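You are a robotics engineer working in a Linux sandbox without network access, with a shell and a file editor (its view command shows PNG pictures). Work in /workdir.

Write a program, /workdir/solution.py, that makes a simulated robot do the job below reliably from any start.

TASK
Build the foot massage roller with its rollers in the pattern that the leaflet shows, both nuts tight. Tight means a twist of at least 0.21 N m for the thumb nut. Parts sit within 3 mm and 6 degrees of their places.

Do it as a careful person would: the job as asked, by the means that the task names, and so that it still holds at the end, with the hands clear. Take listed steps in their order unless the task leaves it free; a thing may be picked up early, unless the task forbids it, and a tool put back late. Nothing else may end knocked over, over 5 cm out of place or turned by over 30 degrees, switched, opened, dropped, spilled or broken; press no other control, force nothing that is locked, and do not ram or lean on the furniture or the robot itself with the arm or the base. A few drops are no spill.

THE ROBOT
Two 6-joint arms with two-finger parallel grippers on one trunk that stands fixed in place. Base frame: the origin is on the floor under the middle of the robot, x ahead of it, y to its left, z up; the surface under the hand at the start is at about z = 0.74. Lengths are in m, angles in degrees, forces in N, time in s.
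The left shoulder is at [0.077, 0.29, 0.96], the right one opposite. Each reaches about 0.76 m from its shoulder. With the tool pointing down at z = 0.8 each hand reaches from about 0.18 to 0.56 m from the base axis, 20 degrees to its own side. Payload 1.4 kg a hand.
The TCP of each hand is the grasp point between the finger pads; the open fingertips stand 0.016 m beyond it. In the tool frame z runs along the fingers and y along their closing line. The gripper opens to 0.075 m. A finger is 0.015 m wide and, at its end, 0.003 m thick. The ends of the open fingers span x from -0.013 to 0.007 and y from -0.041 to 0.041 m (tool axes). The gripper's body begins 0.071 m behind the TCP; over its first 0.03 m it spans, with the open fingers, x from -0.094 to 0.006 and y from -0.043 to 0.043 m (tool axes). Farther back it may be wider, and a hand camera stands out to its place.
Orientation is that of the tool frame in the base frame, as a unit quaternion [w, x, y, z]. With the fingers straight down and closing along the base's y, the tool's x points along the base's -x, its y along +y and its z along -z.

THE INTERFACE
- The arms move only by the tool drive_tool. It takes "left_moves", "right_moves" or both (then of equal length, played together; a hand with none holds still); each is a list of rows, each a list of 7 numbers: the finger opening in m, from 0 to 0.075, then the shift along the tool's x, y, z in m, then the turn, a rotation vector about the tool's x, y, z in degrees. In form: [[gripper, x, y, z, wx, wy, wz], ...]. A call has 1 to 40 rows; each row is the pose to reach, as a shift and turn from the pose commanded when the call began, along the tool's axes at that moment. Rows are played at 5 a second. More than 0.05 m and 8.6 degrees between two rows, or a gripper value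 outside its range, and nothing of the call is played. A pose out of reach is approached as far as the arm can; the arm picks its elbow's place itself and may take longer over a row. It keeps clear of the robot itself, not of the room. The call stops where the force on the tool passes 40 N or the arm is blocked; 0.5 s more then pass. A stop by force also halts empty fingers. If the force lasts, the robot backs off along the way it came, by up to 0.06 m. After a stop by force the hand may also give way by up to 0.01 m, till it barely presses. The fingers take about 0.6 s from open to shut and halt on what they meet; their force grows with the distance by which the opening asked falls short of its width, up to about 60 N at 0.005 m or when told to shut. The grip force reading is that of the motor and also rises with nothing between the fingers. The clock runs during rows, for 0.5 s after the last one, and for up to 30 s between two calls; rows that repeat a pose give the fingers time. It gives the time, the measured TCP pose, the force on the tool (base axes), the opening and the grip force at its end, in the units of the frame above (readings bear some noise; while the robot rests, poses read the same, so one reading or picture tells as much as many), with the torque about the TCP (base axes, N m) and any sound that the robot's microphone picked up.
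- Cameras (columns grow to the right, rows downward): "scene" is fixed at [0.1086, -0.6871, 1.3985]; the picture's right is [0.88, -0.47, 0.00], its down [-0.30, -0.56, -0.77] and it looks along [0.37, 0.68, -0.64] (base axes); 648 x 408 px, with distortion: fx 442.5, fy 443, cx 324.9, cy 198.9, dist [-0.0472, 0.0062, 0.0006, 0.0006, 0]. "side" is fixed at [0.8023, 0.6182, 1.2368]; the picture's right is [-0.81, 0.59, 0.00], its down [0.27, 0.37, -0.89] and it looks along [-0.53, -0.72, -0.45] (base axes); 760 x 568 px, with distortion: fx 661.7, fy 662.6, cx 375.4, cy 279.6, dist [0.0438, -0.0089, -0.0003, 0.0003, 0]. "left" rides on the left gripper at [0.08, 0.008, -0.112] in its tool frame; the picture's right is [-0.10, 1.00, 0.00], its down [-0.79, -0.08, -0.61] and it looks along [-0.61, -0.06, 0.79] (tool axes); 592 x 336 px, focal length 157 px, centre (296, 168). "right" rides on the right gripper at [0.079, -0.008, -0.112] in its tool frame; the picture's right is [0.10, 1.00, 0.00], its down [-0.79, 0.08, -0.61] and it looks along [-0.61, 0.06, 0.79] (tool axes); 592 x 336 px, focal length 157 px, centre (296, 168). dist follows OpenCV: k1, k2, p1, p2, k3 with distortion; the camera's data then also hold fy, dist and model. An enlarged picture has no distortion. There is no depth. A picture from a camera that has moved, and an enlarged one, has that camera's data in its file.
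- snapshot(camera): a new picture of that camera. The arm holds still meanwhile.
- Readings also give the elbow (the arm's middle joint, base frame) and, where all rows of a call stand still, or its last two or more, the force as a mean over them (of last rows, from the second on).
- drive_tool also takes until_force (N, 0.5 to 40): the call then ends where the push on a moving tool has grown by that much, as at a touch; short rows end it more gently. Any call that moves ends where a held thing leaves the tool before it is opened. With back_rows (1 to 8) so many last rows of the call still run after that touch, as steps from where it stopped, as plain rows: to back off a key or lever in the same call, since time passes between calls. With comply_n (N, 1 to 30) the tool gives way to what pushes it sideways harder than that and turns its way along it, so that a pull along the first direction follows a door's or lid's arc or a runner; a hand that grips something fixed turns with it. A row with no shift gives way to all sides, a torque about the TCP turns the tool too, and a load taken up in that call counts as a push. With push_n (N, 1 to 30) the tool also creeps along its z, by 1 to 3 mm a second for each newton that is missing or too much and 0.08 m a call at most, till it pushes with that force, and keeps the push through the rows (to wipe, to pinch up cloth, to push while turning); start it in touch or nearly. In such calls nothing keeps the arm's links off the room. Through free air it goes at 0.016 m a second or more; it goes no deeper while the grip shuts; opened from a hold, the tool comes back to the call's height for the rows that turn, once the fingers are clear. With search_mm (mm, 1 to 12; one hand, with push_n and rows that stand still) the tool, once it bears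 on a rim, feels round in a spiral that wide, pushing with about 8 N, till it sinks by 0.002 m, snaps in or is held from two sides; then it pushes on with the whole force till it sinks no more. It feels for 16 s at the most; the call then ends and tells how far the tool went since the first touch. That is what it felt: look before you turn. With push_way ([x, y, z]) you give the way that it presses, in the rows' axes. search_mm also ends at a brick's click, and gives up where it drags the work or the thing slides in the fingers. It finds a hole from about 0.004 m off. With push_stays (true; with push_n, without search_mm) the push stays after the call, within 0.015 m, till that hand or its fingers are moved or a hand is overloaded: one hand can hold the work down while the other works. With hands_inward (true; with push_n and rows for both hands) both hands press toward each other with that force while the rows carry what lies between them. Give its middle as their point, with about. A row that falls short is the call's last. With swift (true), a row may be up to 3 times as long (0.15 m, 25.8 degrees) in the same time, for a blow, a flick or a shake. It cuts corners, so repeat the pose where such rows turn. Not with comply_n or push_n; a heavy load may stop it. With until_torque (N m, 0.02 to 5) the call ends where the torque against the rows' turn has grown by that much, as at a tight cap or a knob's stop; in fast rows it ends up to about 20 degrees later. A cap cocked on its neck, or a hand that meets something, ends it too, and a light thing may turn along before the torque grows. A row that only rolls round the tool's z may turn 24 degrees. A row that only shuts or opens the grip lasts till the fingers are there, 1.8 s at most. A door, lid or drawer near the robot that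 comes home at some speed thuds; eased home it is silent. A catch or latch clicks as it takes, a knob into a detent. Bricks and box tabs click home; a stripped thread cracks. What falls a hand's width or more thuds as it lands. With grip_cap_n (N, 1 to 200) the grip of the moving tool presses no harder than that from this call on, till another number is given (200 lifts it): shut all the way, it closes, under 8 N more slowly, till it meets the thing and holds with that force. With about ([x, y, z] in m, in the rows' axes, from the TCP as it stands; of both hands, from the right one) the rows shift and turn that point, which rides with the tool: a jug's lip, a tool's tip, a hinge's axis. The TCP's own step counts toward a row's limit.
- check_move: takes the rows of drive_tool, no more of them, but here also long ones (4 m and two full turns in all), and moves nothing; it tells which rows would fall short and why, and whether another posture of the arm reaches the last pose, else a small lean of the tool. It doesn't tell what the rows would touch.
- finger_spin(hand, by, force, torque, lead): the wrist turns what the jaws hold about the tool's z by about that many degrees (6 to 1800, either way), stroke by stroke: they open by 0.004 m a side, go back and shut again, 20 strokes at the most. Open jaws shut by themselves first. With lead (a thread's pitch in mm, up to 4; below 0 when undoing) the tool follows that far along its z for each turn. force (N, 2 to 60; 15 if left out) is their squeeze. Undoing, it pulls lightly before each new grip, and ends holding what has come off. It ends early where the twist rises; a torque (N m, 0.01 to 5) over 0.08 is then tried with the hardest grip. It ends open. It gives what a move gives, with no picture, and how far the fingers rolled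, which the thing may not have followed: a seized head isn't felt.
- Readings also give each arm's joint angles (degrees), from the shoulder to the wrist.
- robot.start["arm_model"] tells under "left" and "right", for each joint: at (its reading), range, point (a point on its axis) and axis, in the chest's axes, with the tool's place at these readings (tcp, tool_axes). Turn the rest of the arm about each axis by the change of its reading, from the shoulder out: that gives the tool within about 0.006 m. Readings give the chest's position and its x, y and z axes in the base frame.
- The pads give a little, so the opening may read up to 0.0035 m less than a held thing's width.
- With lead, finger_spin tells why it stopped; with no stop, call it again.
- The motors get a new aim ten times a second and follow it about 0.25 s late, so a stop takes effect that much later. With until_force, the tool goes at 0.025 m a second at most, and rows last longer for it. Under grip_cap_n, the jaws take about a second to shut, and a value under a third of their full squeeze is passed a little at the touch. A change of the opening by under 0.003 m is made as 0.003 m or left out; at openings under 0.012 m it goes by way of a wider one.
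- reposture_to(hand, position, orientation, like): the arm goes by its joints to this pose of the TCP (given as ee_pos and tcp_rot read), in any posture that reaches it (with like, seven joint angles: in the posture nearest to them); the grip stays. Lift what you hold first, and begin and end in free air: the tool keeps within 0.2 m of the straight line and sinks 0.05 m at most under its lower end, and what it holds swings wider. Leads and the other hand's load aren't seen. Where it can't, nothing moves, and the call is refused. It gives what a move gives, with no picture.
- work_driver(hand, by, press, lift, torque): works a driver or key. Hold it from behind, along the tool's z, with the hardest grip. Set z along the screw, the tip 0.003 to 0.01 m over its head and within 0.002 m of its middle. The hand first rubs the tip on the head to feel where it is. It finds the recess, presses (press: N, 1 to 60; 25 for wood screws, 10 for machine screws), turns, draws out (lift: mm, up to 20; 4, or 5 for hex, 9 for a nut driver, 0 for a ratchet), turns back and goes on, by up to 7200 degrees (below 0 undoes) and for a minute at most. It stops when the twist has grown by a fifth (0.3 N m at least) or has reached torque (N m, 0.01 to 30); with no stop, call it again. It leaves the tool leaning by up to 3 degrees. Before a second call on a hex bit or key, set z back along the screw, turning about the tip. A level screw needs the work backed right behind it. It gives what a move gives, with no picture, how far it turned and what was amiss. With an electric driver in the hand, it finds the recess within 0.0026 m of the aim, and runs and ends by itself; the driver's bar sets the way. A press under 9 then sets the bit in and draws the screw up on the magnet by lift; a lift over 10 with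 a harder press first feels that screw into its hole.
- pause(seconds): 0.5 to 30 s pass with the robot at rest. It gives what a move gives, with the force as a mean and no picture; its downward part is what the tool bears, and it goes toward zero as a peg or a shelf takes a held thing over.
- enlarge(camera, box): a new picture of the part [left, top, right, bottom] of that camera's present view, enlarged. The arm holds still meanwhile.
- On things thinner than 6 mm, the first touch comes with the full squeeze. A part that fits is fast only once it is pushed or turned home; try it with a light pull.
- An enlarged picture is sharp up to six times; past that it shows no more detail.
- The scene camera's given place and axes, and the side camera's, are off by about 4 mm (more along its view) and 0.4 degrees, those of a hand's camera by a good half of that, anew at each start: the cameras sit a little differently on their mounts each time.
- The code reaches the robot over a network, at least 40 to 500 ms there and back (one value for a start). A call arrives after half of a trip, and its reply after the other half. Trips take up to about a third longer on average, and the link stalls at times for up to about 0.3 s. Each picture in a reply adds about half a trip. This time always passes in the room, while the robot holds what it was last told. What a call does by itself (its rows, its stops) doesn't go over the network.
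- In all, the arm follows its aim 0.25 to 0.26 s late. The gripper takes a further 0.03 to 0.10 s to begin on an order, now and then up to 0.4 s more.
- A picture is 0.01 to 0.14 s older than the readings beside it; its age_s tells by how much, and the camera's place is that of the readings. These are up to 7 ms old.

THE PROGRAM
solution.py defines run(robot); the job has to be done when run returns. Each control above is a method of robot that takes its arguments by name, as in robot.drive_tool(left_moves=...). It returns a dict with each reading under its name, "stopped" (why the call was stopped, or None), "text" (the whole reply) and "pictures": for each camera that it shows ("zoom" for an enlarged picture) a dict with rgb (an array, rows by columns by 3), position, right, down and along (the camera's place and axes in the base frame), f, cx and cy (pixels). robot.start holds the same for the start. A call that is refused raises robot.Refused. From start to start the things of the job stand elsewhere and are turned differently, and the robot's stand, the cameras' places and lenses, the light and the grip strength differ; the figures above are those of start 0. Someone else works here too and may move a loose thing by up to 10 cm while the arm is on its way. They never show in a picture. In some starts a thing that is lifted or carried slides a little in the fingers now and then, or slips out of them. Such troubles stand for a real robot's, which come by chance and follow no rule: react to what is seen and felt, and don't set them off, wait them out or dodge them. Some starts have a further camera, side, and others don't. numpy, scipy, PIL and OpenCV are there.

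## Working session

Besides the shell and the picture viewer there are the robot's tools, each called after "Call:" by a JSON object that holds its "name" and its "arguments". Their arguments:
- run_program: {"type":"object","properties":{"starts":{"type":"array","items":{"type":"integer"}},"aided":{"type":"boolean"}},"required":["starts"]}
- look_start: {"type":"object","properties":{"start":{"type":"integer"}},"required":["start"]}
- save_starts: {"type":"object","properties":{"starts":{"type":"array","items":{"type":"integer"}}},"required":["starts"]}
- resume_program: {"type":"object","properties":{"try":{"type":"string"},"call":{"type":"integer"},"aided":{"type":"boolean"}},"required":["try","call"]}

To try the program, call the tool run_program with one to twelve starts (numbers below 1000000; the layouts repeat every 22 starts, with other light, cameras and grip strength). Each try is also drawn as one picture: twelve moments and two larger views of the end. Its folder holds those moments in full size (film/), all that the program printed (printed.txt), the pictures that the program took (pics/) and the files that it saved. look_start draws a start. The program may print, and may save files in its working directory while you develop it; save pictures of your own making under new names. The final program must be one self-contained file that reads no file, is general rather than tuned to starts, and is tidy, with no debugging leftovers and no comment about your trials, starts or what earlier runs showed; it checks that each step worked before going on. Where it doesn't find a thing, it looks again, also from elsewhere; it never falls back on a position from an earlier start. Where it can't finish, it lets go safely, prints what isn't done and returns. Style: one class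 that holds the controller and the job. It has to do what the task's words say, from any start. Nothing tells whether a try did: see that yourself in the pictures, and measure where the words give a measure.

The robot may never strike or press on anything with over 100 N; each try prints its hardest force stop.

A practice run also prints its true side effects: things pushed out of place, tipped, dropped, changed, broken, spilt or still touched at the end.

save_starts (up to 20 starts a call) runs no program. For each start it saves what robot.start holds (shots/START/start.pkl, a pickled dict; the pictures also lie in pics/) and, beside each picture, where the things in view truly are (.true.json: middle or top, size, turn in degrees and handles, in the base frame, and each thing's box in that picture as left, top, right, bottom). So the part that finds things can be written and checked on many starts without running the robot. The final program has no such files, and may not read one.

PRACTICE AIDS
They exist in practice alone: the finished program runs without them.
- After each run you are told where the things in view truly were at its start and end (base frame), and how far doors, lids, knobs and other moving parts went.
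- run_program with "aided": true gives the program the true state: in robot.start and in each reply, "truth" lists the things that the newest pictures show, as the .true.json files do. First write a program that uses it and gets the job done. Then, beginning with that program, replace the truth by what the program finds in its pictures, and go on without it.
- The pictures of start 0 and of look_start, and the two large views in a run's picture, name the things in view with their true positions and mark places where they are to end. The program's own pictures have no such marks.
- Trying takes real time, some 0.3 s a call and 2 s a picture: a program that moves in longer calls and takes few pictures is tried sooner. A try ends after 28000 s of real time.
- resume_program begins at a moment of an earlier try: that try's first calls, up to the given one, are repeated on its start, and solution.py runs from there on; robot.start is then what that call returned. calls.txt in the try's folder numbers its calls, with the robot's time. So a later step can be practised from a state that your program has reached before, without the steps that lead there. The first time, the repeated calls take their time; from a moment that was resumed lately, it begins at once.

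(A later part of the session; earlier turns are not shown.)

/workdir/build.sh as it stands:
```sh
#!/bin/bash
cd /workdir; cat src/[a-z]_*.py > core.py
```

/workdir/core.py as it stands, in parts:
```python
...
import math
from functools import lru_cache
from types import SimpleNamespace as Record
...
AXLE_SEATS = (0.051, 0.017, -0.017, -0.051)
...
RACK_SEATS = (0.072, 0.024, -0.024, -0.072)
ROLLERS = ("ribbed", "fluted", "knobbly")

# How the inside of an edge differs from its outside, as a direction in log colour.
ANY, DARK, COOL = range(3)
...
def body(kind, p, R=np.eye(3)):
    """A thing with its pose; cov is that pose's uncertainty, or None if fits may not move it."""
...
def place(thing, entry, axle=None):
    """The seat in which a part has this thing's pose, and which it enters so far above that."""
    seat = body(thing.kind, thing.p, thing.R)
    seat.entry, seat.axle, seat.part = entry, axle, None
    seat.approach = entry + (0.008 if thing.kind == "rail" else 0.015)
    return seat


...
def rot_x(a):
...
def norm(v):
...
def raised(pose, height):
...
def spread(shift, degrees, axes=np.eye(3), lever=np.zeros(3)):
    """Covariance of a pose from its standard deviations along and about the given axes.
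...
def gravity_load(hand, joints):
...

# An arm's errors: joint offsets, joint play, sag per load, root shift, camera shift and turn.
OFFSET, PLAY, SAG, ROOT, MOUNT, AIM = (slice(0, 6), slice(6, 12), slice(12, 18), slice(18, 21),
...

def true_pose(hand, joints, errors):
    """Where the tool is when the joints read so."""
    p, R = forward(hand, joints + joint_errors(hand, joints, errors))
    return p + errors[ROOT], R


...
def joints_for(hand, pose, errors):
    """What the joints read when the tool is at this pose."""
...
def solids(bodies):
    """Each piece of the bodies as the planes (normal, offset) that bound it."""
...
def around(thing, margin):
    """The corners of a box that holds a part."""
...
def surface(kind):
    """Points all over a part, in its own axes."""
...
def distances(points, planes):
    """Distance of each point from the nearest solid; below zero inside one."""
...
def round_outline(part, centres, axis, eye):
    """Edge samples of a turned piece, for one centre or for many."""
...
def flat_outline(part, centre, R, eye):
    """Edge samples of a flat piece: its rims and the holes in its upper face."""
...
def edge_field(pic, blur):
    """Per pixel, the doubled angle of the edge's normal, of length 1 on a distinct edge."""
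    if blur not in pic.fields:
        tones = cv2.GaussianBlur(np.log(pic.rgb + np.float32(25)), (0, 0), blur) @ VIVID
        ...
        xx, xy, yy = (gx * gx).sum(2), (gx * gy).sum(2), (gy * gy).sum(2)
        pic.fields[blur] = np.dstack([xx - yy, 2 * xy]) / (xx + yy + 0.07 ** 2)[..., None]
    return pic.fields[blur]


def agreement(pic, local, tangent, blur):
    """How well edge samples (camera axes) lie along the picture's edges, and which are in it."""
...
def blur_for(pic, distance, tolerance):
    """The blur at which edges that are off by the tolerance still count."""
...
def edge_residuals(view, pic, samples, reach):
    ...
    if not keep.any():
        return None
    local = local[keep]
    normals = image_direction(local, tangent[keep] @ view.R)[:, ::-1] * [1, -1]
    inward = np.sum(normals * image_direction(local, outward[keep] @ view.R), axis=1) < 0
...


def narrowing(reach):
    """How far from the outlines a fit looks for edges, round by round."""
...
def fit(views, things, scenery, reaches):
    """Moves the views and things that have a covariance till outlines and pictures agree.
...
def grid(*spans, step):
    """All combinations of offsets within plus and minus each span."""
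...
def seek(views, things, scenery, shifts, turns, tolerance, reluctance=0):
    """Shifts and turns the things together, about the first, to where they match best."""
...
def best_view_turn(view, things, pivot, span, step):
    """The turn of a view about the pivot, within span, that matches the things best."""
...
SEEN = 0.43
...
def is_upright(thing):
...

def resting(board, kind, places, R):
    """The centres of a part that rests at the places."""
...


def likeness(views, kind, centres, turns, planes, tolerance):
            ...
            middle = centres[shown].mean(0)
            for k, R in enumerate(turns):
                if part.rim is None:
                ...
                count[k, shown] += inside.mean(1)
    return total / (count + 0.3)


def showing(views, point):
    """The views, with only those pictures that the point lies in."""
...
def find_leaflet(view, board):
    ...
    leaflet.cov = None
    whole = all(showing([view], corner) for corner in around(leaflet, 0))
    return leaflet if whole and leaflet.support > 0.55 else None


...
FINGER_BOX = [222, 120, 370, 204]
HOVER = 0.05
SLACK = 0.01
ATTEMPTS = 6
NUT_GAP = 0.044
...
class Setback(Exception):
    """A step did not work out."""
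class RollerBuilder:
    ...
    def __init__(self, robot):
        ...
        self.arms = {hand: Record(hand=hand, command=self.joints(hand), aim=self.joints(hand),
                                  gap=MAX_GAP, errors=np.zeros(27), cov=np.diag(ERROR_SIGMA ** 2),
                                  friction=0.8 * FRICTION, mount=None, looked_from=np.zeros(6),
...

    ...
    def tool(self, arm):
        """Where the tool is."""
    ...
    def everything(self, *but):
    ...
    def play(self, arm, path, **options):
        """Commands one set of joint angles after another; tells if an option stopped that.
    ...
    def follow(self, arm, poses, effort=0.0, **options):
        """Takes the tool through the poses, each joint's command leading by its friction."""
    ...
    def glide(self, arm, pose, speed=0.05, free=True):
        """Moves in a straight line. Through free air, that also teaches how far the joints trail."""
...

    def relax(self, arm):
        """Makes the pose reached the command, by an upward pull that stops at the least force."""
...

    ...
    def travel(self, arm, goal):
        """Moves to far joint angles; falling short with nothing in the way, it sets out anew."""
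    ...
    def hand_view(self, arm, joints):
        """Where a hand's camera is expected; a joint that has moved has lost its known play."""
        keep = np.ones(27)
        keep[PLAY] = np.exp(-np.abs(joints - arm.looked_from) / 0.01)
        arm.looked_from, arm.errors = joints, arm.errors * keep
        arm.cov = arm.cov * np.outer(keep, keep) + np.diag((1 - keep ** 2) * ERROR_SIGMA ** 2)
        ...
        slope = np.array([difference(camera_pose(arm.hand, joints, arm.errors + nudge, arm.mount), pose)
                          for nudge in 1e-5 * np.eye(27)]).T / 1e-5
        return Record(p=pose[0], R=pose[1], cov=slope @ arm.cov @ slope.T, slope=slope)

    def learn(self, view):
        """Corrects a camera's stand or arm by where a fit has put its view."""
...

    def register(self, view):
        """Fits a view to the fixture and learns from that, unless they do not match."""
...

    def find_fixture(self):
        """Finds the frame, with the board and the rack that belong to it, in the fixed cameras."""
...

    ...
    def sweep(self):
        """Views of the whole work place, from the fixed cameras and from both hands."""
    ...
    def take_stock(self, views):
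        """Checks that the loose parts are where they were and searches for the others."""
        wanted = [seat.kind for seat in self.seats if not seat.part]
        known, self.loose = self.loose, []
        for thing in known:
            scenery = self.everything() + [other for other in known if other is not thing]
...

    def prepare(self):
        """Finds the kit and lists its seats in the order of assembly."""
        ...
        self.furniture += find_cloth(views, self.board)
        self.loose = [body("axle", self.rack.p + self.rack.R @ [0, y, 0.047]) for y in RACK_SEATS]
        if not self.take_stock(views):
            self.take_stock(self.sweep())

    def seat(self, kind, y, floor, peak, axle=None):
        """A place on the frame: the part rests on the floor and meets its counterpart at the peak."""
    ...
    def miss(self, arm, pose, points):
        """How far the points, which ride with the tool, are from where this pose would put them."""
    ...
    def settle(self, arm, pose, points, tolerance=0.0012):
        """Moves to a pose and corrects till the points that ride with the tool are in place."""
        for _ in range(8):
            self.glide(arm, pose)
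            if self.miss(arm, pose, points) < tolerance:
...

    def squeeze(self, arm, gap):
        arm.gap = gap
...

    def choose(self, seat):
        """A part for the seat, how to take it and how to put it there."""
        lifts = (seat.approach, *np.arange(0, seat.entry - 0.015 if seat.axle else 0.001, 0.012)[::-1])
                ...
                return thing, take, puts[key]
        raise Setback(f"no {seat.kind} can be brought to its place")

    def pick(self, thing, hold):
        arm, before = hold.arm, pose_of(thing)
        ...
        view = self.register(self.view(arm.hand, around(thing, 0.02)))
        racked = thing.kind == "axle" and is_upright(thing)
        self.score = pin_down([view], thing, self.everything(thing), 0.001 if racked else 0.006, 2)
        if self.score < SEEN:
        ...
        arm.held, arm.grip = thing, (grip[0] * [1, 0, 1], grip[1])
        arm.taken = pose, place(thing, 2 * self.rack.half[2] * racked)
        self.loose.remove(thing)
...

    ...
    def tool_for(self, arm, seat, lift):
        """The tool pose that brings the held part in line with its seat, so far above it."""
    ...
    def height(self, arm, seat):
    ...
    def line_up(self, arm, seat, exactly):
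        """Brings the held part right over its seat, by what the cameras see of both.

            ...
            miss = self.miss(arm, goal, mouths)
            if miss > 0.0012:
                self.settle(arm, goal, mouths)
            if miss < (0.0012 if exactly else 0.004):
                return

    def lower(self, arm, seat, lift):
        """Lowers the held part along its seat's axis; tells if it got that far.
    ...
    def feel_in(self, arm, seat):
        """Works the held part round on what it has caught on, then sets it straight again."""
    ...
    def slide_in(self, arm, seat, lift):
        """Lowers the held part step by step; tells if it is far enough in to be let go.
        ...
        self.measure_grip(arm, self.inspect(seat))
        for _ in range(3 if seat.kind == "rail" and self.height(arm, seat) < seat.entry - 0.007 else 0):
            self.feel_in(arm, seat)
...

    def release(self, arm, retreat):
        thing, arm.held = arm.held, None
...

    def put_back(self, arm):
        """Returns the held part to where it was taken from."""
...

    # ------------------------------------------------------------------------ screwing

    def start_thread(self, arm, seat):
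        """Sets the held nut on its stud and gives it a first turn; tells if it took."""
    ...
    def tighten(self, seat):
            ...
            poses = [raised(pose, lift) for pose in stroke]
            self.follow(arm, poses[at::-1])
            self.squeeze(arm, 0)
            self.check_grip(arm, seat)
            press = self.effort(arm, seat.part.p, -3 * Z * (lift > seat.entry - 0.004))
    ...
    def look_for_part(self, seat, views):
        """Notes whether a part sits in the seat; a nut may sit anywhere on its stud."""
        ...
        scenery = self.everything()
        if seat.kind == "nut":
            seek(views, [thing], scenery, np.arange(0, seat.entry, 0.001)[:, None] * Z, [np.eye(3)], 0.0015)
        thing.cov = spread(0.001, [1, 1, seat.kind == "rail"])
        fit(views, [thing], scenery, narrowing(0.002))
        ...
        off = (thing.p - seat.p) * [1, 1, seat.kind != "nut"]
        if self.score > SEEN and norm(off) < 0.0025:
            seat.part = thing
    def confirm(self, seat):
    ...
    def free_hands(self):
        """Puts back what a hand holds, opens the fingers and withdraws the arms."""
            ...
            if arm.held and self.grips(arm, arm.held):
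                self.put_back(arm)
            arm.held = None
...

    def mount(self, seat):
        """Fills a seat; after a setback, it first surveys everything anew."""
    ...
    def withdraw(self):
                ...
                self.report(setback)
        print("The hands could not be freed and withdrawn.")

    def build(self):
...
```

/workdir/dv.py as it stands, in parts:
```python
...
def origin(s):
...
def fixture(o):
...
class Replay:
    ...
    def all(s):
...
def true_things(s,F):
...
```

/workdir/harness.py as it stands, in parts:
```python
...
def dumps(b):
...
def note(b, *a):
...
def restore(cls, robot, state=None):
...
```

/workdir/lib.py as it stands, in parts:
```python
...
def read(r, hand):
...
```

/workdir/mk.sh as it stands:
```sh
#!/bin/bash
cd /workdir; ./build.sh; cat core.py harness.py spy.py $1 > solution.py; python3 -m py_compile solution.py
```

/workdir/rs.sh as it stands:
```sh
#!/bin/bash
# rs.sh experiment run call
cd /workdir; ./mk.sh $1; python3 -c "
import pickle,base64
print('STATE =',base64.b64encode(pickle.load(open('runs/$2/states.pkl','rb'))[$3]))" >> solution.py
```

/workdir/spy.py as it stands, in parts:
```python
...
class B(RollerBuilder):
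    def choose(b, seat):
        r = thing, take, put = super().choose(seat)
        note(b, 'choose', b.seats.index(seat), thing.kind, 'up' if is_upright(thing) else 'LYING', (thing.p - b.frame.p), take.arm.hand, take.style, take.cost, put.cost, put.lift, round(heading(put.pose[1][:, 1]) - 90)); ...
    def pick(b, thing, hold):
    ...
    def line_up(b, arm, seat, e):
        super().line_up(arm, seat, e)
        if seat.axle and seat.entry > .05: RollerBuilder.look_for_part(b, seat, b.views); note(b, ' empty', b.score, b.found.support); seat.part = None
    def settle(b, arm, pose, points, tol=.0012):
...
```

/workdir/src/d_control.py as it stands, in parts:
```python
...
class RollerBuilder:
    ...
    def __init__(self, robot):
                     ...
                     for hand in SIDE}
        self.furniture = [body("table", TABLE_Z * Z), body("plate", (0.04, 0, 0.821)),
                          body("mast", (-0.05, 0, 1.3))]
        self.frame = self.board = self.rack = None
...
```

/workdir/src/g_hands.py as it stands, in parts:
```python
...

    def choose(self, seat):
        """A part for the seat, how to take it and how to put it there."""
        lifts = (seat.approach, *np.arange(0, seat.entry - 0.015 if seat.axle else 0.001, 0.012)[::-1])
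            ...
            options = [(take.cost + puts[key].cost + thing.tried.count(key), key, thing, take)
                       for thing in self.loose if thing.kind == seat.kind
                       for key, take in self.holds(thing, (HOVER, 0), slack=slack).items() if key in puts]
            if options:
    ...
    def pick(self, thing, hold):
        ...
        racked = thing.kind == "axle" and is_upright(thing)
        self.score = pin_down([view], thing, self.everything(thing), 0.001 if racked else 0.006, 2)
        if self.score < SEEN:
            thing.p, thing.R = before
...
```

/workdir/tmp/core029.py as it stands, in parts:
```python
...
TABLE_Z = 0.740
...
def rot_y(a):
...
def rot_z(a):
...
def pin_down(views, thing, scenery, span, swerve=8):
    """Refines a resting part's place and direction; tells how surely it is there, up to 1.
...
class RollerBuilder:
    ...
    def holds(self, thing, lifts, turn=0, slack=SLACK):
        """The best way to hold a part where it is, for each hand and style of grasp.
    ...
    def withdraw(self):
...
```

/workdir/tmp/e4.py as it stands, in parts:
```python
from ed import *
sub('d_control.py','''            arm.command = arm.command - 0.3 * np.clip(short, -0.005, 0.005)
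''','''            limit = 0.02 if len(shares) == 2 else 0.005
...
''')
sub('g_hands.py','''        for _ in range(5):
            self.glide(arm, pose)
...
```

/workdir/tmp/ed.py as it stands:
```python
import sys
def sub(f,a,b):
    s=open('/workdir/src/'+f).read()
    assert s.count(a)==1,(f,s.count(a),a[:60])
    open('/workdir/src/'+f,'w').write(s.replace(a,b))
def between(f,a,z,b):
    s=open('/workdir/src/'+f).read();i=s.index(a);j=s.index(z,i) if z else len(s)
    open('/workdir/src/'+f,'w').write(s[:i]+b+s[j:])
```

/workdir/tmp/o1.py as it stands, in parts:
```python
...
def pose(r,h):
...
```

```bash
cd /workdir/tmp; cat > ed30.py <<'E'
from ed import *
# arm errors: warp
between('a_geometry.py',"# An arm's errors:","def true_pose",'''# An arm's errors: joint offsets, joint play, offsets that change with posture, sag per load,
# root shift, camera shift and camera turn.
OFFSET, PLAY, WARP, SAG = (slice(k, k + 6) for k in range(0, 24, 6))
ROOT, MOUNT, AIM = (slice(k, k + 3) for k in range(24, 33, 3))
ERROR_SIGMA = np.r_[np.radians([0.8, 0.8, 0.8, 2.5, 2.5, 3.0]),
                    np.radians([0.12, 0.05, 0.06, 0.08, 0.10, 0.08]),
                    np.radians([0.2] * 6),
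                    np.radians([0.001, 0.06, 0.06, 0.5, 0.4, 0.3]),
                    [0.01] * 3, [0.003] * 3, np.radians([0.25] * 3)]


def joint_errors(hand, joints, errors):
    return errors[OFFSET] + errors[PLAY] + errors[WARP] + errors[SAG] * gravity_load(hand, joints)


''')
sub('a_geometry.py','''    seat.approach = entry + (0.008 if thing.kind == "rail" else 0.015)
''','''    seat.approach = entry + (0.008 if thing.kind == "rail" else 0.015) if entry else HOVER
''')
sub('a_geometry.py','''ROLLERS = ("ribbed", "fluted", "knobbly")
''','''ROLLERS = ("ribbed", "fluted", "knobbly")
HOVER = 0.05
''')
sub('d_control.py','HOVER = 0.05\n','')
sub('b_vision.py','''        pic.fields[blur] = np.dstack([xx - yy, 2 * xy]) / (xx + yy + 0.07 ** 2)[..., None]
''','''        field = np.dstack([xx - yy, 2 * xy]) / (xx + yy + 0.07 ** 2)[..., None]
        pic.fields[blur] = field.astype(np.float16)
''')
between('c_finding.py',"            for k, R in enumerate(turns):","    return total / (count + 0.3)",'''            blur = blur_for(pic, norm(middle - view.p), tolerance)
            batches = np.array_split(np.flatnonzero(shown), 1 + shown.sum() // 1500)
            for (k, R), batch in itertools.product(enumerate(turns), batches):
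                if part.rim is None:
                    points, tangent = round_outline(part, centres[batch], R[:, 2], view.p)[:2]
                else:
                    points, tangent = (each[::3] for each in flat_outline(part, middle, R, view.p)[:2])
                    points = points - middle + centres[batch, None]
                score, inside = agreement(pic, (points - view.p) @ view.R, tangent @ view.R, blur)
                total[k, batch] += score.mean(1)
                count[k, batch] += inside.mean(1)
''')
sub('c_finding.py','''    whole = all(showing([view], corner) for corner in around(leaflet, 0))
    return leaflet if whole and leaflet.support > 0.55 else None
''','''    corners = [corner for corner in around(leaflet, 0)[::2] if showing([view], corner)]
    return leaflet if len(corners) >= 3 and leaflet.support > 0.55 else None
''')
sub('d_control.py','errors=np.zeros(27), cov','errors=0 * ERROR_SIGMA, cov')
sub('d_control.py','''a joint that has moved has lost its known play."""
        keep = np.ones(27)
        keep[PLAY] = np.exp(-np.abs(joints - arm.looked_from) / 0.01)
''','''as a joint moves, its play and warp change."""
        keep, moved = np.ones_like(ERROR_SIGMA), np.abs(joints - arm.looked_from)
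        keep[PLAY], keep[WARP] = np.exp(-moved / 0.01), np.exp(-moved / 0.5)
''')
sub('d_control.py','1e-5 * np.eye(27)','1e-5 * np.eye(len(keep))')
between('d_control.py',"    def register(self, view):","    def find_fixture",'''    def matched(self, view, R, cov):
        """A copy of the view that has been fitted to the fixture, from these axes and this far off."""
        copy = Record(**{**vars(view), "R": R, "cov": cov})
        reach = 2 * math.sqrt(np.trace(cov[:3, :3]) + 0.1 * np.trace(cov[3:, 3:]))
        fit([copy], self.fixture, self.everything(), narrowing(np.clip(reach, 0.0015, 0.006)))
        copy.support = (sum(thing.seen * thing.support for thing in self.fixture)
                        / (sum(thing.seen for thing in self.fixture) + 10))
        return copy

    def register(self, view):
        """The view fitted to the fixture, which teaches where its camera is, unless they do not match."""
        best = self.matched(view, view.R, view.cov)
        if 0 < best.support < GOOD_MATCH:
            turn = best_view_turn(view, self.fixture, view.p, 0.048, 0.008)
            rough = self.matched(view, turn @ view.R, spread(0.006, 1))
            other = self.matched(rough, rough.R, view.cov)
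            if other.support > max(best.support + 0.1, GOOD_MATCH):
                best = other
        if best.support > SEEN:
            view = best
            self.learn(view)
        view.trusted, view.cov = view is best, None
        return view

''')
sub('d_control.py','SLACK = 0.01\n','GOOD_MATCH = 0.62\nSLACK = 0.01\n')
E
python3 ed30.py; cd ..; ./build.sh; cat > tmp/r3.py <<'E'
from dv import *
import core
class B(RollerBuilder):
    def matched(b,v,R,c):
        r=super().matched(v,R,c);b.S.append(r.support);return r
    def register(b,v):
        b.S=[];p=v.p;v=super().register(v)
        out.append(f"{v.camera[:2] if v.camera in b.stands else ''}"+'/'.join(f'{100*s:.0f}' for s in b.S[::2])+(f'[{norm(v.p-p)*1e3:.0f}]' if norm(v.p-p)>.004 else ''));return v
for d in sorted(sum([glob.glob(f'runs/{r}*') for r in sys.argv[1:]],[])):
    run=d[5:];R=Replay(run);b=B(R);out=[]
    try: b.find_fixture();b.sweep()
    except End: pass
    except Setback as e: out.append(e)
    print(run,*out)
E
./py tmp/r3.py 029
```

```text
029_start23 92 92 84 82 78 86 81 91 93[9] 90 80 86 73 83 85 85 sc90[8] si81[10]
029_start26 91[6] 90 82 81 80 86 90 88 91[6] 92 82 86 82 82 89 87 sc84[11] si82[6]
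DIVERGED 20 enlarge drive_tool
029_start28 90[28] 93 71 88 80 83 20/87[8]
029_start30 95[14] 92 92 91 64 82 83 86 94[4] 94 91 90 73 86 89 88 sc86 si91[15]
DIVERGED 36 enlarge drive_tool
029_start32 94[4] 93 81 85 76 89 86 92 94 92 90 90 72 86
029_start33 92[5] 92 90 86 81 84 89 89 92[4] 92 87 90 75 88 74 90 sc92[12] si87[18]
029_start35 81 80 80 84 57/57 82 75 84 85[15] 80 80 84 69 79 77 89 sc90[5] si84[5]
029_start37 94[12] 90 91 90 80 86 84 91 91[11] 88 88 90 73 83 83 86 sc87[6] si85[6]
029_start38 93[6] 92 79 83 70 84 86 92 93 90 93 91 72 88 77 83
029_start40 91[8] 88 91 90 68 79 78 86 88[14] 89 89 89 78 72 82 83 sc93[19] si92[10]
DIVERGED 20 enlarge drive_tool
029_start41 90[16] 94 81 86 75 88 85
029_start42 90[9] 91 84 89 76 86 88 87 91 88 85 86 63 81 79 90
```

```bash
cd /workdir/tmp; cat > ed31.py <<'E'
from ed import *
between('f_survey.py','        known, self.loose = self.loose, []','        for thing in known:','''        known = [body("axle", self.rack.p + self.rack.R @ [0, y, 0.047]) for y in RACK_SEATS]
        known += [thing for thing in self.loose if not is_racked(thing)]
        self.loose = []
''')
sub('f_survey.py','''        self.loose = [body("axle", self.rack.p + self.rack.R @ [0, y, 0.047]) for y in RACK_SEATS]
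        if not''','        if not')
sub('c_finding.py','''def resting(''','''def is_racked(thing):
    return thing.kind == "axle" and is_upright(thing)


def resting(''')
between('g_hands.py','        for _ in range(8):\n            self.glide(arm, pose)','    def squeeze','''        for correction in range(8):
            if self.miss(arm, pose, points) < tolerance:
                return
            self.glide(arm, pose)
            if correction and (self.tool(arm)[0] - pose[0])[2] > 0.01:
                self.relax(arm)
                self.glide(arm, raised(pose, HOVER))
                raise Setback(f"something is in the {arm.hand} hand's way")

''')
sub('g_hands.py','''how to take it and how to put it there."""''','''how to take it and how to put it there, if one grasp does both."""''')
sub('g_hands.py','''        raise Setback(f"no {seat.kind} can be brought to its place")

    def pick''','''        return None

    def pick''')
sub('g_hands.py','''        racked = thing.kind == "axle" and is_upright(thing)
''','''        racked = is_racked(thing)
''')
sub('g_hands.py','''        arm.taken = pose, place(thing, 2 * self.rack.half[2] * racked)''','''        arm.taken = place(thing, 2 * self.rack.half[2] * racked), pose''')
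sub('g_hands.py','''            if miss > 0.0012:
                self.settle(arm, goal, mouths)
''','''            self.settle(arm, goal, mouths)
''')
between('g_hands.py','        for _ in range(3 if seat.kind == "rail"','    def release','''        for _ in range(2 if self.on_studs(arm, seat) else 0):
            self.feel_in(arm, seat)
            if self.lower(arm, seat, lift):
                return True
        return self.height(arm, seat) < (seat.entry - 0.014 if seat.axle else 0.004)

    def on_studs(self, arm, seat):
        return seat.kind == "rail" and self.height(arm, seat) < seat.entry - 0.007

    def insert(self, arm, seat, lift):
        """Works the held part into its seat, following an axle's lean, which it then takes out."""
        way_in = Record(**vars(seat))
        for attempt in range(8):
            self.line_up(arm, way_in, attempt > 0 or seat.kind == "rail")
            if self.start_thread(arm, seat) if seat.kind == "nut" else self.slide_in(arm, way_in, lift):
                if seat.axle:
                    upright = self.tool_for(arm, seat, max(self.height(arm, seat), 0.002))
                    self.settle(arm, upright, arm.held.p[None], 0.0008)
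                return
            stuck = self.on_studs(arm, seat)
            self.glide(arm, self.tool_for(arm, way_in, seat.entry + 0.008), 0.025, free=False)
            if stuck:
                break
        raise Setback(f"the {seat.kind} does not go into its place")

''')
between('g_hands.py','    def put_back','    # ------------------------------------------------------------------------ screwing','''    def deliver(self, arm, seat, pose, lift=0.0):
        """Leaves the held part in a seat or on a bare spot, where the tool has it at about this pose."""
        self.travel(arm, joints_for(arm.hand, raised(pose, seat.approach), arm.errors))
        if seat.entry:
            self.insert(arm, seat, lift)
        else:
            self.register(self.view(arm.hand))
            for clear in (0.012, 0.001):
                self.glide(arm, raised(self.tool(arm), clear + (seat.p - arm.held.p)[2]), free=False)
            self.loose.append(body(seat.kind, np.r_[arm.held.p[:2], seat.p[2]], seat.R))
        self.release(arm, seat.approach - (arm.held.p - seat.p)[2])

    def bring(self, seats):
        """Brings a part to the first of the seats that a grasp allows; tells if there was one."""
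        for seat in seats:
            choice = self.choose(seat)
            if choice:
                thing, take, put = choice
                self.pick(thing, take)
                self.deliver(put.arm, seat, put.pose, put.lift)
                return True
        return False

    def free_spots(self, kind):
        """Bare spots on the board where a part can be set down for a new grasp, handiest first."""
        R = self.frame.R @ rot_x(math.pi / 2 * (kind == "axle"))
        planes = solids(self.everything(self.board, self.furniture[0]))
        spots = [p for p in resting(self.board, kind, self.board.p + grid(0.1, 0.25, 0, step=0.05) - 0.02 * X, R)
                 if distances(p + surface(kind) @ R.T, planes).min() > 0.025]
        parts = [thing.p for thing in self.loose if thing.kind == kind]
        spots.sort(key=lambda p: 2 * p[0] + sum(norm(p - part) for part in parts[:1]))
        return [place(body(kind, p, R), 0) for p in spots[:12 * len(parts)]]

''')
sub('g_hands.py','self.put_back(arm)','self.deliver(arm, *arm.taken)')
between('g_hands.py','    def mount(self','                if seat.kind == "nut":\n                    self.tighten','''    def reseat_rollers(self, views):
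        """Fits those top rollers anew that hold their axle too far aslant for the rail."""
        for seat in [seat for seat in self.seats if seat.axle][-len(AXLE_SEATS):]:
            self.look_for_part(seat, views)
            if seat.part and norm((seat.part.p - seat.p)[:2]) > 0.0015:
                self.loose.append(seat.part)
                seat.part = None
                self.mount(seat)

    def mount(self, seat):
        """Fills a seat; after a setback, it first surveys everything anew."""
        for attempt in range(ATTEMPTS):
            try:
                if attempt:
                    self.free_hands()
                    views = self.sweep()
                    self.look_for_part(seat, views)
                    self.take_stock(views)
                    if seat.kind == "rail" and not seat.part:
                        self.reseat_rollers(views)
                if not seat.part:
                    if not (self.bring([seat]) or self.bring(self.free_spots(seat.kind)) and self.bring([seat])):
                        raise Setback(f"no {seat.kind} can be brought to its place")
                    self.confirm(seat)
''')
sub('g_hands.py','''            self.follow(arm, poses[at::-1])
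''','''            self.follow(arm, poses[at::-1])
            self.settle(arm, poses[0], poses[0][0][None], 0.0015)
''')
sub('g_hands.py','''        if seat.kind == "nut":
            seek(views, [thing], scenery, np.arange(0, seat.entry, 0.001)[:, None] * Z, [np.eye(3)], 0.0015)
''','''        shifts = (np.arange(0, seat.entry, 0.001)[:, None] * Z if seat.kind == "nut"
                  else grid(0.002, 0.002, 0, step=0.001))
        seek(views, [thing], scenery, shifts, [np.eye(3)], 0.0015)
''')
sub('g_hands.py','norm(off) < 0.0025:','norm(off) < (0.0045 if seat.axle else 0.0025):')
sub('g_hands.py','''        print("The hands could not be freed and withdrawn.")
''','''        print("The hands could not be withdrawn; what they hold is let go where it is.")
        for arm in self.arms.values():
            if arm.held:
                with suppress(Setback):
                    self.glide(arm, raised(self.tool(arm), -0.008), 0.025, free=False)
                    self.release(arm, HOVER)
''')
sub('a_geometry.py','from functools','from contextlib import suppress\nfrom functools')
E
python3 ed31.py; cd ..; ./build.sh; python3 - <<'E'
s=open('spy.py').read()
s=s.replace('''        r = thing, take, put = super().choose(seat)
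        note(b, 'choose', b.seats.index(seat),''','''        r = super().choose(seat)
        if not r: note(b, 'NOTE nochoice'); return r
        thing, take, put = r
        note(b, 'choose', b.seats.index(seat) if seat in b.seats else 'S',''')
s=s.replace("note(b, ' empty', b.score, b.found.support); seat.part = None","note(b, ' empty', b.score, b.found.support); seat.part = None")
s=s.replace('''    def relax(''','''    def register(b, view):
        b.S = []; p = view.p; v = super().register(view)
        if len(b.S) > 1: note(b, 'reg', v.camera, *b.S, norm(v.p - p) * 1e3)
        return v
    def matched(b, *a):
        r = super().matched(*a); b.S.append(r.support); return r
    def relax(''')
open('spy.py','w').write(s)
E
cat > tmp/p3.py <<'E'
from dv import *
import core
exec(open('harness.py').read());exec(open('spy.py').read())
R=Replay('029_start30');R.truth=[];type(R).n=property(lambda s:s.i)
import os
if not os.path.exists('tmp/S30n.pkl'):
    b=B(R);b.prepare();open('tmp/S30n.pkl','wb').write(dumps(b))
rng=np.random.default_rng(int(sys.argv[1]))
for s in map(int,sys.argv[2:]):
    b=restore(B,R,open('tmp/S30n.pkl','rb').read());o=origin(s);d=(o-b.frame.p)*[1,1,0]
    b.fixture=fixture(o);b.frame,b.board,b.rack=b.fixture
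    b.furniture=b.furniture[:4];b.furniture[3].p=b.furniture[3].p+d
    if s==6: b.furniture+=[body('cloth',(x,y,.762)) for x in(.56,.59,.62) for y in (.53,.56)]
    for t in b.seats: t.p=t.p+d
    b.loose=true_things(s,b.fixture)+[body('rail',o+[.08,0,.76])]
    for a in b.arms.values(): a.errors[OFFSET]=rng.normal(size=6)*ERROR_SIGMA[OFFSET]
    out=[];t0=time.time()
    b.pick=lambda thing,take:(b.loose.remove(thing),out.append(f"{'' if is_upright(thing) else 'L'}{take.arm.hand[0]}{take.style[0]}"))
    def dl(arm,seat,pose,lift):
        if not seat.entry: b.loose.append(body(seat.kind,seat.p,seat.R));out.append(f'->{(seat.p-o)[:2]}')
    b.deliver=dl
    for seat in b.seats[:16]:
        if seat.kind=='axle': b.loose.remove([t for t in b.loose if t.kind=='axle'][0])
        elif not (b.bring([seat]) or b.bring(b.free_spots(seat.kind)) and b.bring([seat])): out.append('FAIL')
        seat.part=body(seat.kind,seat.p,seat.R)
    print(s,*out,round(time.time()-t0),flush=True)
E
(./py tmp/p3.py 0 6 10 15 19 0 12 2 9 11 18 8; ) 2>&1 | tail -20
```

```text
6 l30 l30 r40 l30 Ll70 r40 l40 Ll70 l30 r50 FAIL FAIL 20
10 l30 l20 r30 l20 l10 r30 Ll80 FAIL l30 r30 l40 Ll70 16
15 r20 r20 r10 l40 r20 l30 l40 l40 r30 l30 Ll70 Lr-60 12
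19 l20 r30 r20 l30 l10 r30 l30 FAIL l20 l20 Lr60 Ll70 16
0 l30 r20 r20 l40 r20 l30 l40 Ll-60 l30 l30 Ll50 l40 11
12 r30 r30 r30 r30 r30 r30 l50 Ll70 Lr70 l40 r40 FAIL 14
2 l30 r30 r30 l20 l10 r30 r30 Ll70 Ll60 Lr70 Ll70 Ll70 10
9 l40 r30 r20 Ll70 r30 r30 l50 Ll70 Ll70 l40 r40 Ll60 8
11 l30 r30 r30 l40 r30 r30 l40 l40 l30 r30 Ll80 Ll60 9
18 l30 l40 r40 l40 l30 l40 r40 Ll50 Ll80 r50 r40 Ll70 8
8 l30 l40 r40 l40 l30 l40 r40 l40 l30 r50 Ll80 Ll80 9
```

```bash
cd /workdir; python3 - <<'E'
s=open('tmp/p3.py').read()
s=s.replace("out.append('FAIL')","""
            out.append('FAIL');K=lambda H:sorted({(k[0][0],k[1][0]) for k in H});t=[t for t in b.loose if t.kind==seat.kind][0];S=b.free_spots(seat.kind)
            print(t.p,K(b.holds(t,(HOVER,0))),K(b.holds(t,(HOVER,0),slack=.005)),len(S),S[0].p,K(b.holds(S[0],(HOVER,0))))""")
open('tmp/p3.py','w').write(s)
E
./py tmp/p3.py 0 6 10 19 12 2>&1 | tail
```

```text
[0.64 0.4  0.75] [('l', -60), ('l', -50)] [('l', -60), ('l', -50)] 12 [0.38 0.33 0.77] [('l', -40), ('l', -30), ('l', -20), ('l', -10), ('l', 0), ('l', 10), ('l', 20), ('l', 30), ('l', 40), ('l', 50)]
[0.57 0.44 0.75] [('l', -80), ('l', -70), ('l', -60), ('l', -50)] [('l', -90), ('l', -80), ('l', -70), ('l', -60), ('l', -50)] 12 [0.38 0.33 0.77] [('l', -40), ('l', -30), ('l', -20), ('l', -10), ('l', 0), ('l', 10), ('l', 20), ('l', 30), ('l', 40), ('l', 50)]
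6 l30 l30 r40 l30 Ll70 r40 l40 Ll70 l30 r50 FAIL FAIL 22
[0.6  0.38 0.75] [('l', -70), ('l', -60), ('l', -50)] [('l', -70), ('l', -60), ('l', -50)] 12 [0.33 0.33 0.77] [('l', -40), ('l', -30), ('l', -20), ('l', -10), ('l', 0), ('l', 10), ('l', 20), ('l', 30), ('l', 40), ('l', 50)]
10 l30 l20 r30 l20 l10 r30 Ll80 FAIL l30 r30 l40 Ll70 17
19 l30 r30 r20 l30 l20 r30 l30 Ll-50 l20 l20 Lr60 Ll70 10
[0.66 0.19 0.75] [('l', -50)] [('l', -50)] 12 [0.38 0.13 0.77] [('l', -40), ('l', -30), ('l', -20), ('l', -10), ('l', 0), ('l', 10), ('l', 20), ('l', 30), ('l', 40), ('l', 50), ('r', 40), ('r', 50)]
12 r20 r30 r20 r30 r20 r30 l50 Ll60 Lr70 l40 r40 FAIL 15
```

```bash
cd /workdir/tmp; cat > ed32.py <<'E'
from ed import *
sub('g_hands.py','''    def choose(self, seat):
        """A part for the seat, how''','''    def choose(self, seat, things):
        """One of the things for the seat, how''')
sub('g_hands.py','for thing in self.loose if thing.kind == seat.kind\n','for thing in things if thing.kind == seat.kind\n')
sub('g_hands.py','choice = self.choose(seat)','choice = self.choose(seat, self.loose)')
between('g_hands.py','    def free_spots','    # ------------------------------------------------------------------------ screwing','''    def stopovers(self, seat):
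        """Bare spots on the board from which one grasp would bring a part to the seat."""
        planes = solids(self.everything(self.board, self.table))
        places = self.board.p + (grid(0.1, 0.25, 0, step=0.05) - 0.02 * X) @ self.board.R.T
        standing = [self.frame.R] if seat.kind != "axle" else []
        lying = [rot_z(a) @ rot_y(math.pi / 2) for a in (0, 0.8, -0.8, 1.6) if seat.kind != "rail"]
        parts = [thing for thing in self.loose if thing.kind == seat.kind]
        for thing, R in itertools.product(parts[:1], standing + lying):
            bare = [p for p in resting(self.board, seat.kind, places, R)
                    if distances(p + surface(seat.kind) @ R.T, planes).min() > 0.025]
            for p in sorted(bare, key=lambda p: 2 * p[0] + norm(p - thing.p))[:6]:
                spot = place(body(seat.kind, p, R), 0)
                if self.choose(seat, [spot]):
                    yield spot

''')
sub('g_hands.py','self.free_spots(seat.kind)','self.stopovers(seat)')
sub('d_control.py','''        self.furniture = [body("table", TABLE_Z * Z), body("plate", (0.04, 0, 0.821)),
                          body("mast", (-0.05, 0, 1.3))]''','''        self.table = body("table", TABLE_Z * Z)
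        self.furniture = [self.table, body("plate", (0.04, 0, 0.821)), body("mast", (-0.05, 0, 1.3))]''')
E
python3 ed32.py; cd ..; ./build.sh; sed -i 's/def choose(b, seat):/def choose(b, seat, things):/; s/r = super().choose(seat)/r = super().choose(seat, things)\n        if things is not b.loose: return r/' spy.py; rm tmp/S30n.pkl; python3 - <<'E'
s=open('tmp/p3.py').read()
i=s.index(";K=lambda");j=s.index("        seat.part=body")
s=s[:i]+'\n'+s[j:]
s=s.replace('b.free_spots(seat.kind)','b.stopovers(seat)').replace("{(seat.p-o)[:2]}","{(seat.p-o)[:2]}{seat.R[:,2]}")
open('tmp/p3.py','w').write(s)
E
./py tmp/p3.py 0 6 10 19 12 15 0 2>&1 | tail; (./py tmp/p3.py 1 $(seq 0 21) > tmp/o1.txt &  ./py tmp/p3.py 2 $(seq 0 21) > tmp/o2.txt; wait); grep -hE "FAIL|->" tmp/o1.txt tmp/o2.txt;  ./py tmp/p3.py 3 12 12 12 12 12 6 6 6 6
```

```text
6 l30 l30 r40 l30 Ll70 r40 l40 Ll70 l30 r50 Ll-50 ->[-0.12  0.25][1. 0. 0.] Ll80 Ll-60 ->[-0.12  0.25][1. 0. 0.] Ll80 20
10 l30 l20 r30 l20 l10 r30 Ll80 Ll-60 ->[-0.12  0.25][1. 0. 0.] Ll70 l30 r30 l40 Ll70 16
19 l30 r30 r20 l30 l20 r30 l30 Ll-50 l20 l20 Lr60 Ll70 9
12 r20 r30 r20 r30 r20 r30 l50 Ll60 Lr70 l40 r40 Ll-50 ->[-0.12  0.25][1. 0. 0.] Ll80 15
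15 r20 r20 r10 l40 r20 l30 l40 l40 r30 l30 Ll70 Lr-60 11
0 l30 r20 r20 l40 r20 l30 l40 Ll-70 l30 l30 Ll50 l40 10
1 r20 r20 l20 l20 r20 l20 l20 l20 Ll60 r20 Ll60 FAIL 55
6 l30 l30 r40 l30 Ll70 r40 l40 Ll70 l30 r50 Ll-50 ->[-0.12  0.25][1. 0. 0.] Ll70 Ll-60 ->[-0.12  0.25][1. 0. 0.] Ll70 22
7 l30 r20 r10 l40 r20 l30 r20 Ll50 l30 l30 FAIL Ll60 54
10 l10 l20 r30 l20 l10 r30 Ll70 Ll-60 ->[-0.12  0.25][1. 0. 0.] Ll70 l30 r30 l10 Ll70 17
12 r30 r30 r20 r30 r20 r30 l50 Ll70 Lr70 l40 l50 Ll-50 ->[-0.12  0.25][1. 0. 0.] Ll80 16
14 l30 r20 r20 l40 r20 l30 r10 FAIL Ll60 l30 l30 Ll50 54
20 l30 r20 r20 l50 r20 l40 Ll50 FAIL l30 r30 r30 Ll70 48
1 r20 r20 l20 l20 r20 l20 l20 l20 Ll60 r20 Ll60 FAIL 55
6 l30 l30 r40 l30 l40 r40 Ll70 Ll70 l30 r50 Ll-50 ->[-0.12  0.25][1. 0. 0.] Ll80 Ll-60 ->[-0.12  0.25][1. 0. 0.] Ll80 21
7 l30 r20 r10 l40 r20 l30 r20 Ll50 l30 l30 FAIL Ll60 53
10 l10 l20 r30 l20 l10 r30 Ll70 Ll-60 ->[-0.12  0.25][1. 0. 0.] Ll70 l30 r30 l10 Ll70 17
12 r20 r30 r20 r30 r20 r30 l50 Ll60 Lr70 l40 r40 Ll-50 ->[-0.12  0.25][1. 0. 0.] Ll80 16
14 l30 r20 r20 l40 r20 l30 r10 FAIL Ll60 l30 l30 Ll50 54
19 l10 r30 r20 l30 l10 r30 l20 Ll-60 ->[-0.12  0.25][1. 0. 0.] Ll70 l20 l20 Lr60 Ll70 17
20 l30 r20 r20 l50 r20 l40 Ll50 FAIL l30 r20 r30 Ll70 48
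12 r20 r20 r20 r30 r20 r20 l50 Ll70 Lr70 l40 l50 Ll-50 ->[-0.12  0.25][1. 0. 0.] Ll80 17
12 r20 r20 r20 r30 r20 r30 l50 Ll70 Lr70 l40 r40 Ll-50 ->[-0.12  0.25][1. 0. 0.] Ll80 16
12 r20 r20 r20 r30 r20 r30 l50 Ll70 Lr70 l40 r40 Ll-50 ->[-0.12  0.25][1. 0. 0.] Ll80 16
Still running in the background as job /tmp/bash_jobs.1000/bfde71cba4b4 (pid 26022).
```

```bash
cd /workdir; kill -- -$(cat /tmp/bash_jobs.1000/bfde71cba4b4/pid); python3 - <<'E'
s=open('tmp/p3.py').read()
s=s.replace("out.append('FAIL')","""out.append('FAIL');K=lambda H:sorted({(k[0][0],k[1][0]) for k in H})
            for t in b.loose:
                if t.kind==seat.kind: print(t.p*1e3,is_upright(t),K(b.holds(t,(HOVER,0),slack=.005)),[(u.kind,((u.p-t.p)[:2]*1e3).round()) for u in b.everything(t) if norm(u.p-t.p)<.07])""")
s=s.replace("b.bring(b.stopovers(seat)) and","len(sys.argv)!=6 and b.bring(b.stopovers(seat)) and")
open('tmp/p3.py','w').write(s)
E
./py tmp/p3.py 1 1 7 14 20
```

```text
[498. -24. 768.] True [] [('rail', array([-18.,   4.]))]
1 r20 r20 r10 l20 r20 l20 l30 l20 Ll70 l30 Ll70 FAIL 13
[499. -49. 768.] True [] []
7 l30 r20 r10 l40 r20 l30 r20 Ll50 l30 l30 FAIL Ll60 13
[ 497. -134.  768.] True [] [('rail', array([-17.,  14.]))]
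14 l30 r20 r20 l40 r10 l30 r20 FAIL Ll60 l30 l30 Ll50 13
[547. -53. 768.] True [] [('rail', array([-17., -67.]))]
20 l30 r20 r20 l50 r20 l40 Ll50 FAIL l30 r30 r30 Ll70 12bash: kill: (-26022) - No such process
```

```bash
cd /workdir; cat > x4.py <<'E'
def upgrade(b):
    b.table = b.furniture[0]
    for a in b.arms.values():
        if len(a.errors) == 27:
            keep = np.r_[0:12, 18:33]; e = np.zeros(33); c = np.diag(ERROR_SIGMA ** 2); e[keep] = a.errors; c[np.ix_(keep, keep)] = a.cov; a.errors, a.cov = e, c
    for s in b.seats:
        if s.axle: s.p = np.r_[s.axle.p[:2], s.p[2]]; s.R = s.axle.R
def main(robot):
    b = restore(B, robot); upgrade(b)
    todo = [s for s in b.seats if not s.part]
    if todo[0].kind == 'rail':
        b.free_hands(); b.reseat_rollers(b.sweep()); todo = todo[:2]
    else: todo = todo[:2]
    for s in todo: b.mount(s)
    b.withdraw()
E
./rs.sh x4.py 029_start26 669
```

```text
(no output)
```

Call:
{"name": "resume_program", "arguments": {"try": "029_start26", "call": 669, "aided": true}}

```text
start 26: the program ran to its end; ended at 1160 s after 97 calls; force stops 0; side effects: foot roller cheek is still touched; picture: runs/030_start26/film.png
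truly, at the start (base frame, m): roller axle middle [0.48, -0.12, 0.814], turned -90.0 degrees; roller axle middle [0.48, -0.168, 0.814], turned -90.0 degrees; roller axle middle [0.48, -0.216, 0.814], turned -90.0 degrees; roller axle middle [0.48, -0.264, 0.814], turned -90.0 degrees; ribbed roller middle [0.502, 0.243, 0.768], turned 11.0 degrees; fluted roller middle [0.423, 0.234, 0.768], turned -13.0 degrees; fluted roller middle [0.258, -0.209, 0.768], turned -163.0 degrees; ribbed roller middle [0.211, 0.349, 0.754], turned 93.0 degrees; knobbly roller middle [0.436, 0.323, 0.768], turned -78.0 degrees; knobbly roller middle [0.388, 0.321, 0.768], turned -112.0 degrees; knobbly roller middle [0.368, -0.24, 0.768], turned 8.0 degrees; knobbly roller middle [0.21, 0.223, 0.754], turned 93.0 degrees; ribbed roller middle [0.301, 0.342, 0.768], turned -112.0 degrees; fluted roller middle [0.435, 0.175, 0.768], turned 5.0 degrees; fluted roller middle [0.432, -0.166, 0.768], turned -46.0 degrees; ribbed roller middle [0.51, 0.308, 0.768], turned 132.0 degrees
truly, at the end (base frame, m): roller axle middle [0.4, -0.021, 0.817], turned -100.0 degrees; roller axle middle [0.4, 0.013, 0.817], turned -79.0 degrees; roller axle middle [0.4, 0.047, 0.817], turned -34.0 degrees; roller axle middle [0.398, 0.081, 0.817], turned -34.0 degrees; ribbed roller middle [0.399, 0.081, 0.786], turned -62.0 degrees; fluted roller middle [0.4, 0.048, 0.786], turned -96.0 degrees; fluted roller middle [0.401, 0.047, 0.85], turned -134.0 degrees; ribbed roller middle [0.4, -0.021, 0.85], turned 36.0 degrees; knobbly roller middle [0.398, 0.081, 0.818], turned -158.0 degrees; knobbly roller middle [0.4, 0.013, 0.818], turned 158.0 degrees; knobbly roller middle [0.4, 0.048, 0.818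], turned 76.0 degrees; knobbly roller middle [0.4, -0.021, 0.818], turned 2.0 degrees; ribbed roller middle [0.397, 0.081, 0.85], turned 141.0 degrees; fluted roller middle [0.4, 0.013, 0.786], turned -57.0 degrees; fluted roller middle [0.399, 0.013, 0.85], turned -45.0 degrees; ribbed roller middle [0.4, -0.021, 0.786], turned 43.0 degrees
AttributeError("'tuple' object has no attribute 'p'")
calls 97 real 118 cpu 7
```

```bash
cd /workdir; ls runs | tail -3; cut -c1-170 runs/030_start26/notes.txt | sed 's/  */ /g'
```

```text
029_start41
029_start42
030_start26
43 t1074 part ribbed True 0.64 0.84 609 [-2.74 -0.13 0.8 0.01 0.14 0. ]
43 t1074 MARK 12
43 t1074 choose 12 ribbed up [-0. 0.05 0.08] left (30, 0.008, 0) 3.27 4.48 0.02 -20
46 t1083 pick 0.26 36.30 
46 t1083 SETBACK the ribbed is no longer where it was
46 t1083 MARK setback
89 t1141 part ribbed True 0.63 0.83 606 [-2.78 -0.15 0.8 0.03 0.19 0. ]
89 t1141 stock True 3 3
89 t1141 part fluted True 0.72 0.91 475 [ 0.78 0.09 0.44 0.34 0.05 -0. ]
89 t1141 part fluted True 0.74 0.90 484 [-0.92 -0.47 0.44 0.12 0. -0. ]
89 t1141 part ribbed True 0.66 0.84 622 [-0.39 -0.04 0.8 0.55 0.07 0. ]
89 t1141 MARK 16
89 t1141 choose 16 rail up [-0.11 -0.01 -0.01] left (20, 0.008, 0) 3.05 2.18 0.00 -91
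95 t1155 settle 10.22 2 0.87
 ~~~~~~~^^^
 File "solution.py", line 1834, in mount
 def mount(b, seat): mark(b, b.seats.index(seat)); super().mount(seat)
 ~~~~~~~~~~~~~^^^^^^
 File "solution.py", line 1711, in mount
 if not (self.bring([seat]) or self.bring(self.stopovers(seat)) and self.bring([seat])):
 ~~~~~~~~~~^^^^^^^^
 File "solution.py", line 1573, in bring
 self.pick(thing, take)
 ~~~~~~~~~^^^^^^^^^^^^^
 File "solution.py", line 1812, in pick
 finally: note(b, 'pick', b.score, b.opening(hold.arm) * 1e3, difference(pose_of(hold.arm.taken[1]), p) * MM if hold.arm.held else '')
 ~~~~~~~^^^^^^^^^^^^^^^^^^^
 File "solution.py", line 170, in pose_of
 return thing.p, thing.R
 ^^^^^^^
AttributeError: 'tuple' object has no attribute 'p'
```

```bash
cd /workdir/tmp; cat > ed33.py <<'E'
from ed import *
sub('g_hands.py','''        self.score = pin_down([view], thing, self.everything(thing), 0.001 if racked else 0.006, 2)
''','''        beside = [other for other in self.everything() if norm((other.p - thing.p)[:2]) > 0.006]
        self.score = pin_down([view], thing, beside, 0.001 if racked else 0.006, 2)
''')
E
python3 ed33.py; cd ..; sed -i 's/hold.arm.taken\[1\]/hold.arm.taken[0]/' spy.py; ./rs.sh x4.py 029_start26 669
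```

```text
(no output)
```

Call:
{"name": "resume_program", "arguments": {"try": "029_start26", "call": 669, "aided": true}}

```text
start 26: the program ran to its end; ended at 1743 s after 463 calls; force stops 0; side effects: none; picture: runs/031_start26/film.png
truly, at the start (base frame, m): roller axle middle [0.48, -0.12, 0.814], turned -90.0 degrees; roller axle middle [0.48, -0.168, 0.814], turned -90.0 degrees; roller axle middle [0.48, -0.216, 0.814], turned -90.0 degrees; roller axle middle [0.48, -0.264, 0.814], turned -90.0 degrees; ribbed roller middle [0.502, 0.243, 0.768], turned 11.0 degrees; fluted roller middle [0.423, 0.234, 0.768], turned -13.0 degrees; fluted roller middle [0.258, -0.209, 0.768], turned -163.0 degrees; ribbed roller middle [0.211, 0.349, 0.754], turned 93.0 degrees; knobbly roller middle [0.436, 0.323, 0.768], turned -78.0 degrees; knobbly roller middle [0.388, 0.321, 0.768], turned -112.0 degrees; knobbly roller middle [0.368, -0.24, 0.768], turned 8.0 degrees; knobbly roller middle [0.21, 0.223, 0.754], turned 93.0 degrees; ribbed roller middle [0.301, 0.342, 0.768], turned -112.0 degrees; fluted roller middle [0.435, 0.175, 0.768], turned 5.0 degrees; fluted roller middle [0.432, -0.166, 0.768], turned -46.0 degrees; ribbed roller middle [0.51, 0.308, 0.768], turned 132.0 degrees
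truly, at the end (base frame, m): roller axle middle [0.4, -0.02, 0.817], turned -100.0 degrees; roller axle middle [0.4, 0.014, 0.817], turned -79.0 degrees; roller axle middle [0.4, 0.048, 0.817], turned -34.0 degrees; roller axle middle [0.4, 0.081, 0.817], turned -34.0 degrees; ribbed roller middle [0.4, 0.082, 0.786], turned -62.0 degrees; fluted roller middle [0.4, 0.048, 0.786], turned -97.0 degrees; fluted roller middle [0.401, 0.047, 0.85], turned -135.0 degrees; ribbed roller middle [0.399, -0.02, 0.85], turned 36.0 degrees; knobbly roller middle [0.4, 0.081, 0.818], turned -160.0 degrees; knobbly roller middle [0.4, 0.014, 0.818], turned 157.0 degrees; knobbly roller middle [0.4, 0.048, 0.818], turned 75.0 degrees; knobbly roller middle [0.399, -0.02, 0.818], turned 1.0 degrees; ribbed roller middle [0.4, 0.081, 0.85], turned 150.0 degrees; fluted roller middle [0.4, 0.014, 0.786], turned -57.0 degrees; fluted roller middle [0.399, 0.013, 0.85], turned -45.0 degrees; ribbed roller middle [0.399, -0.02, 0.786], turned 42.0 degrees
calls 463 real 2266 cpu 40
```

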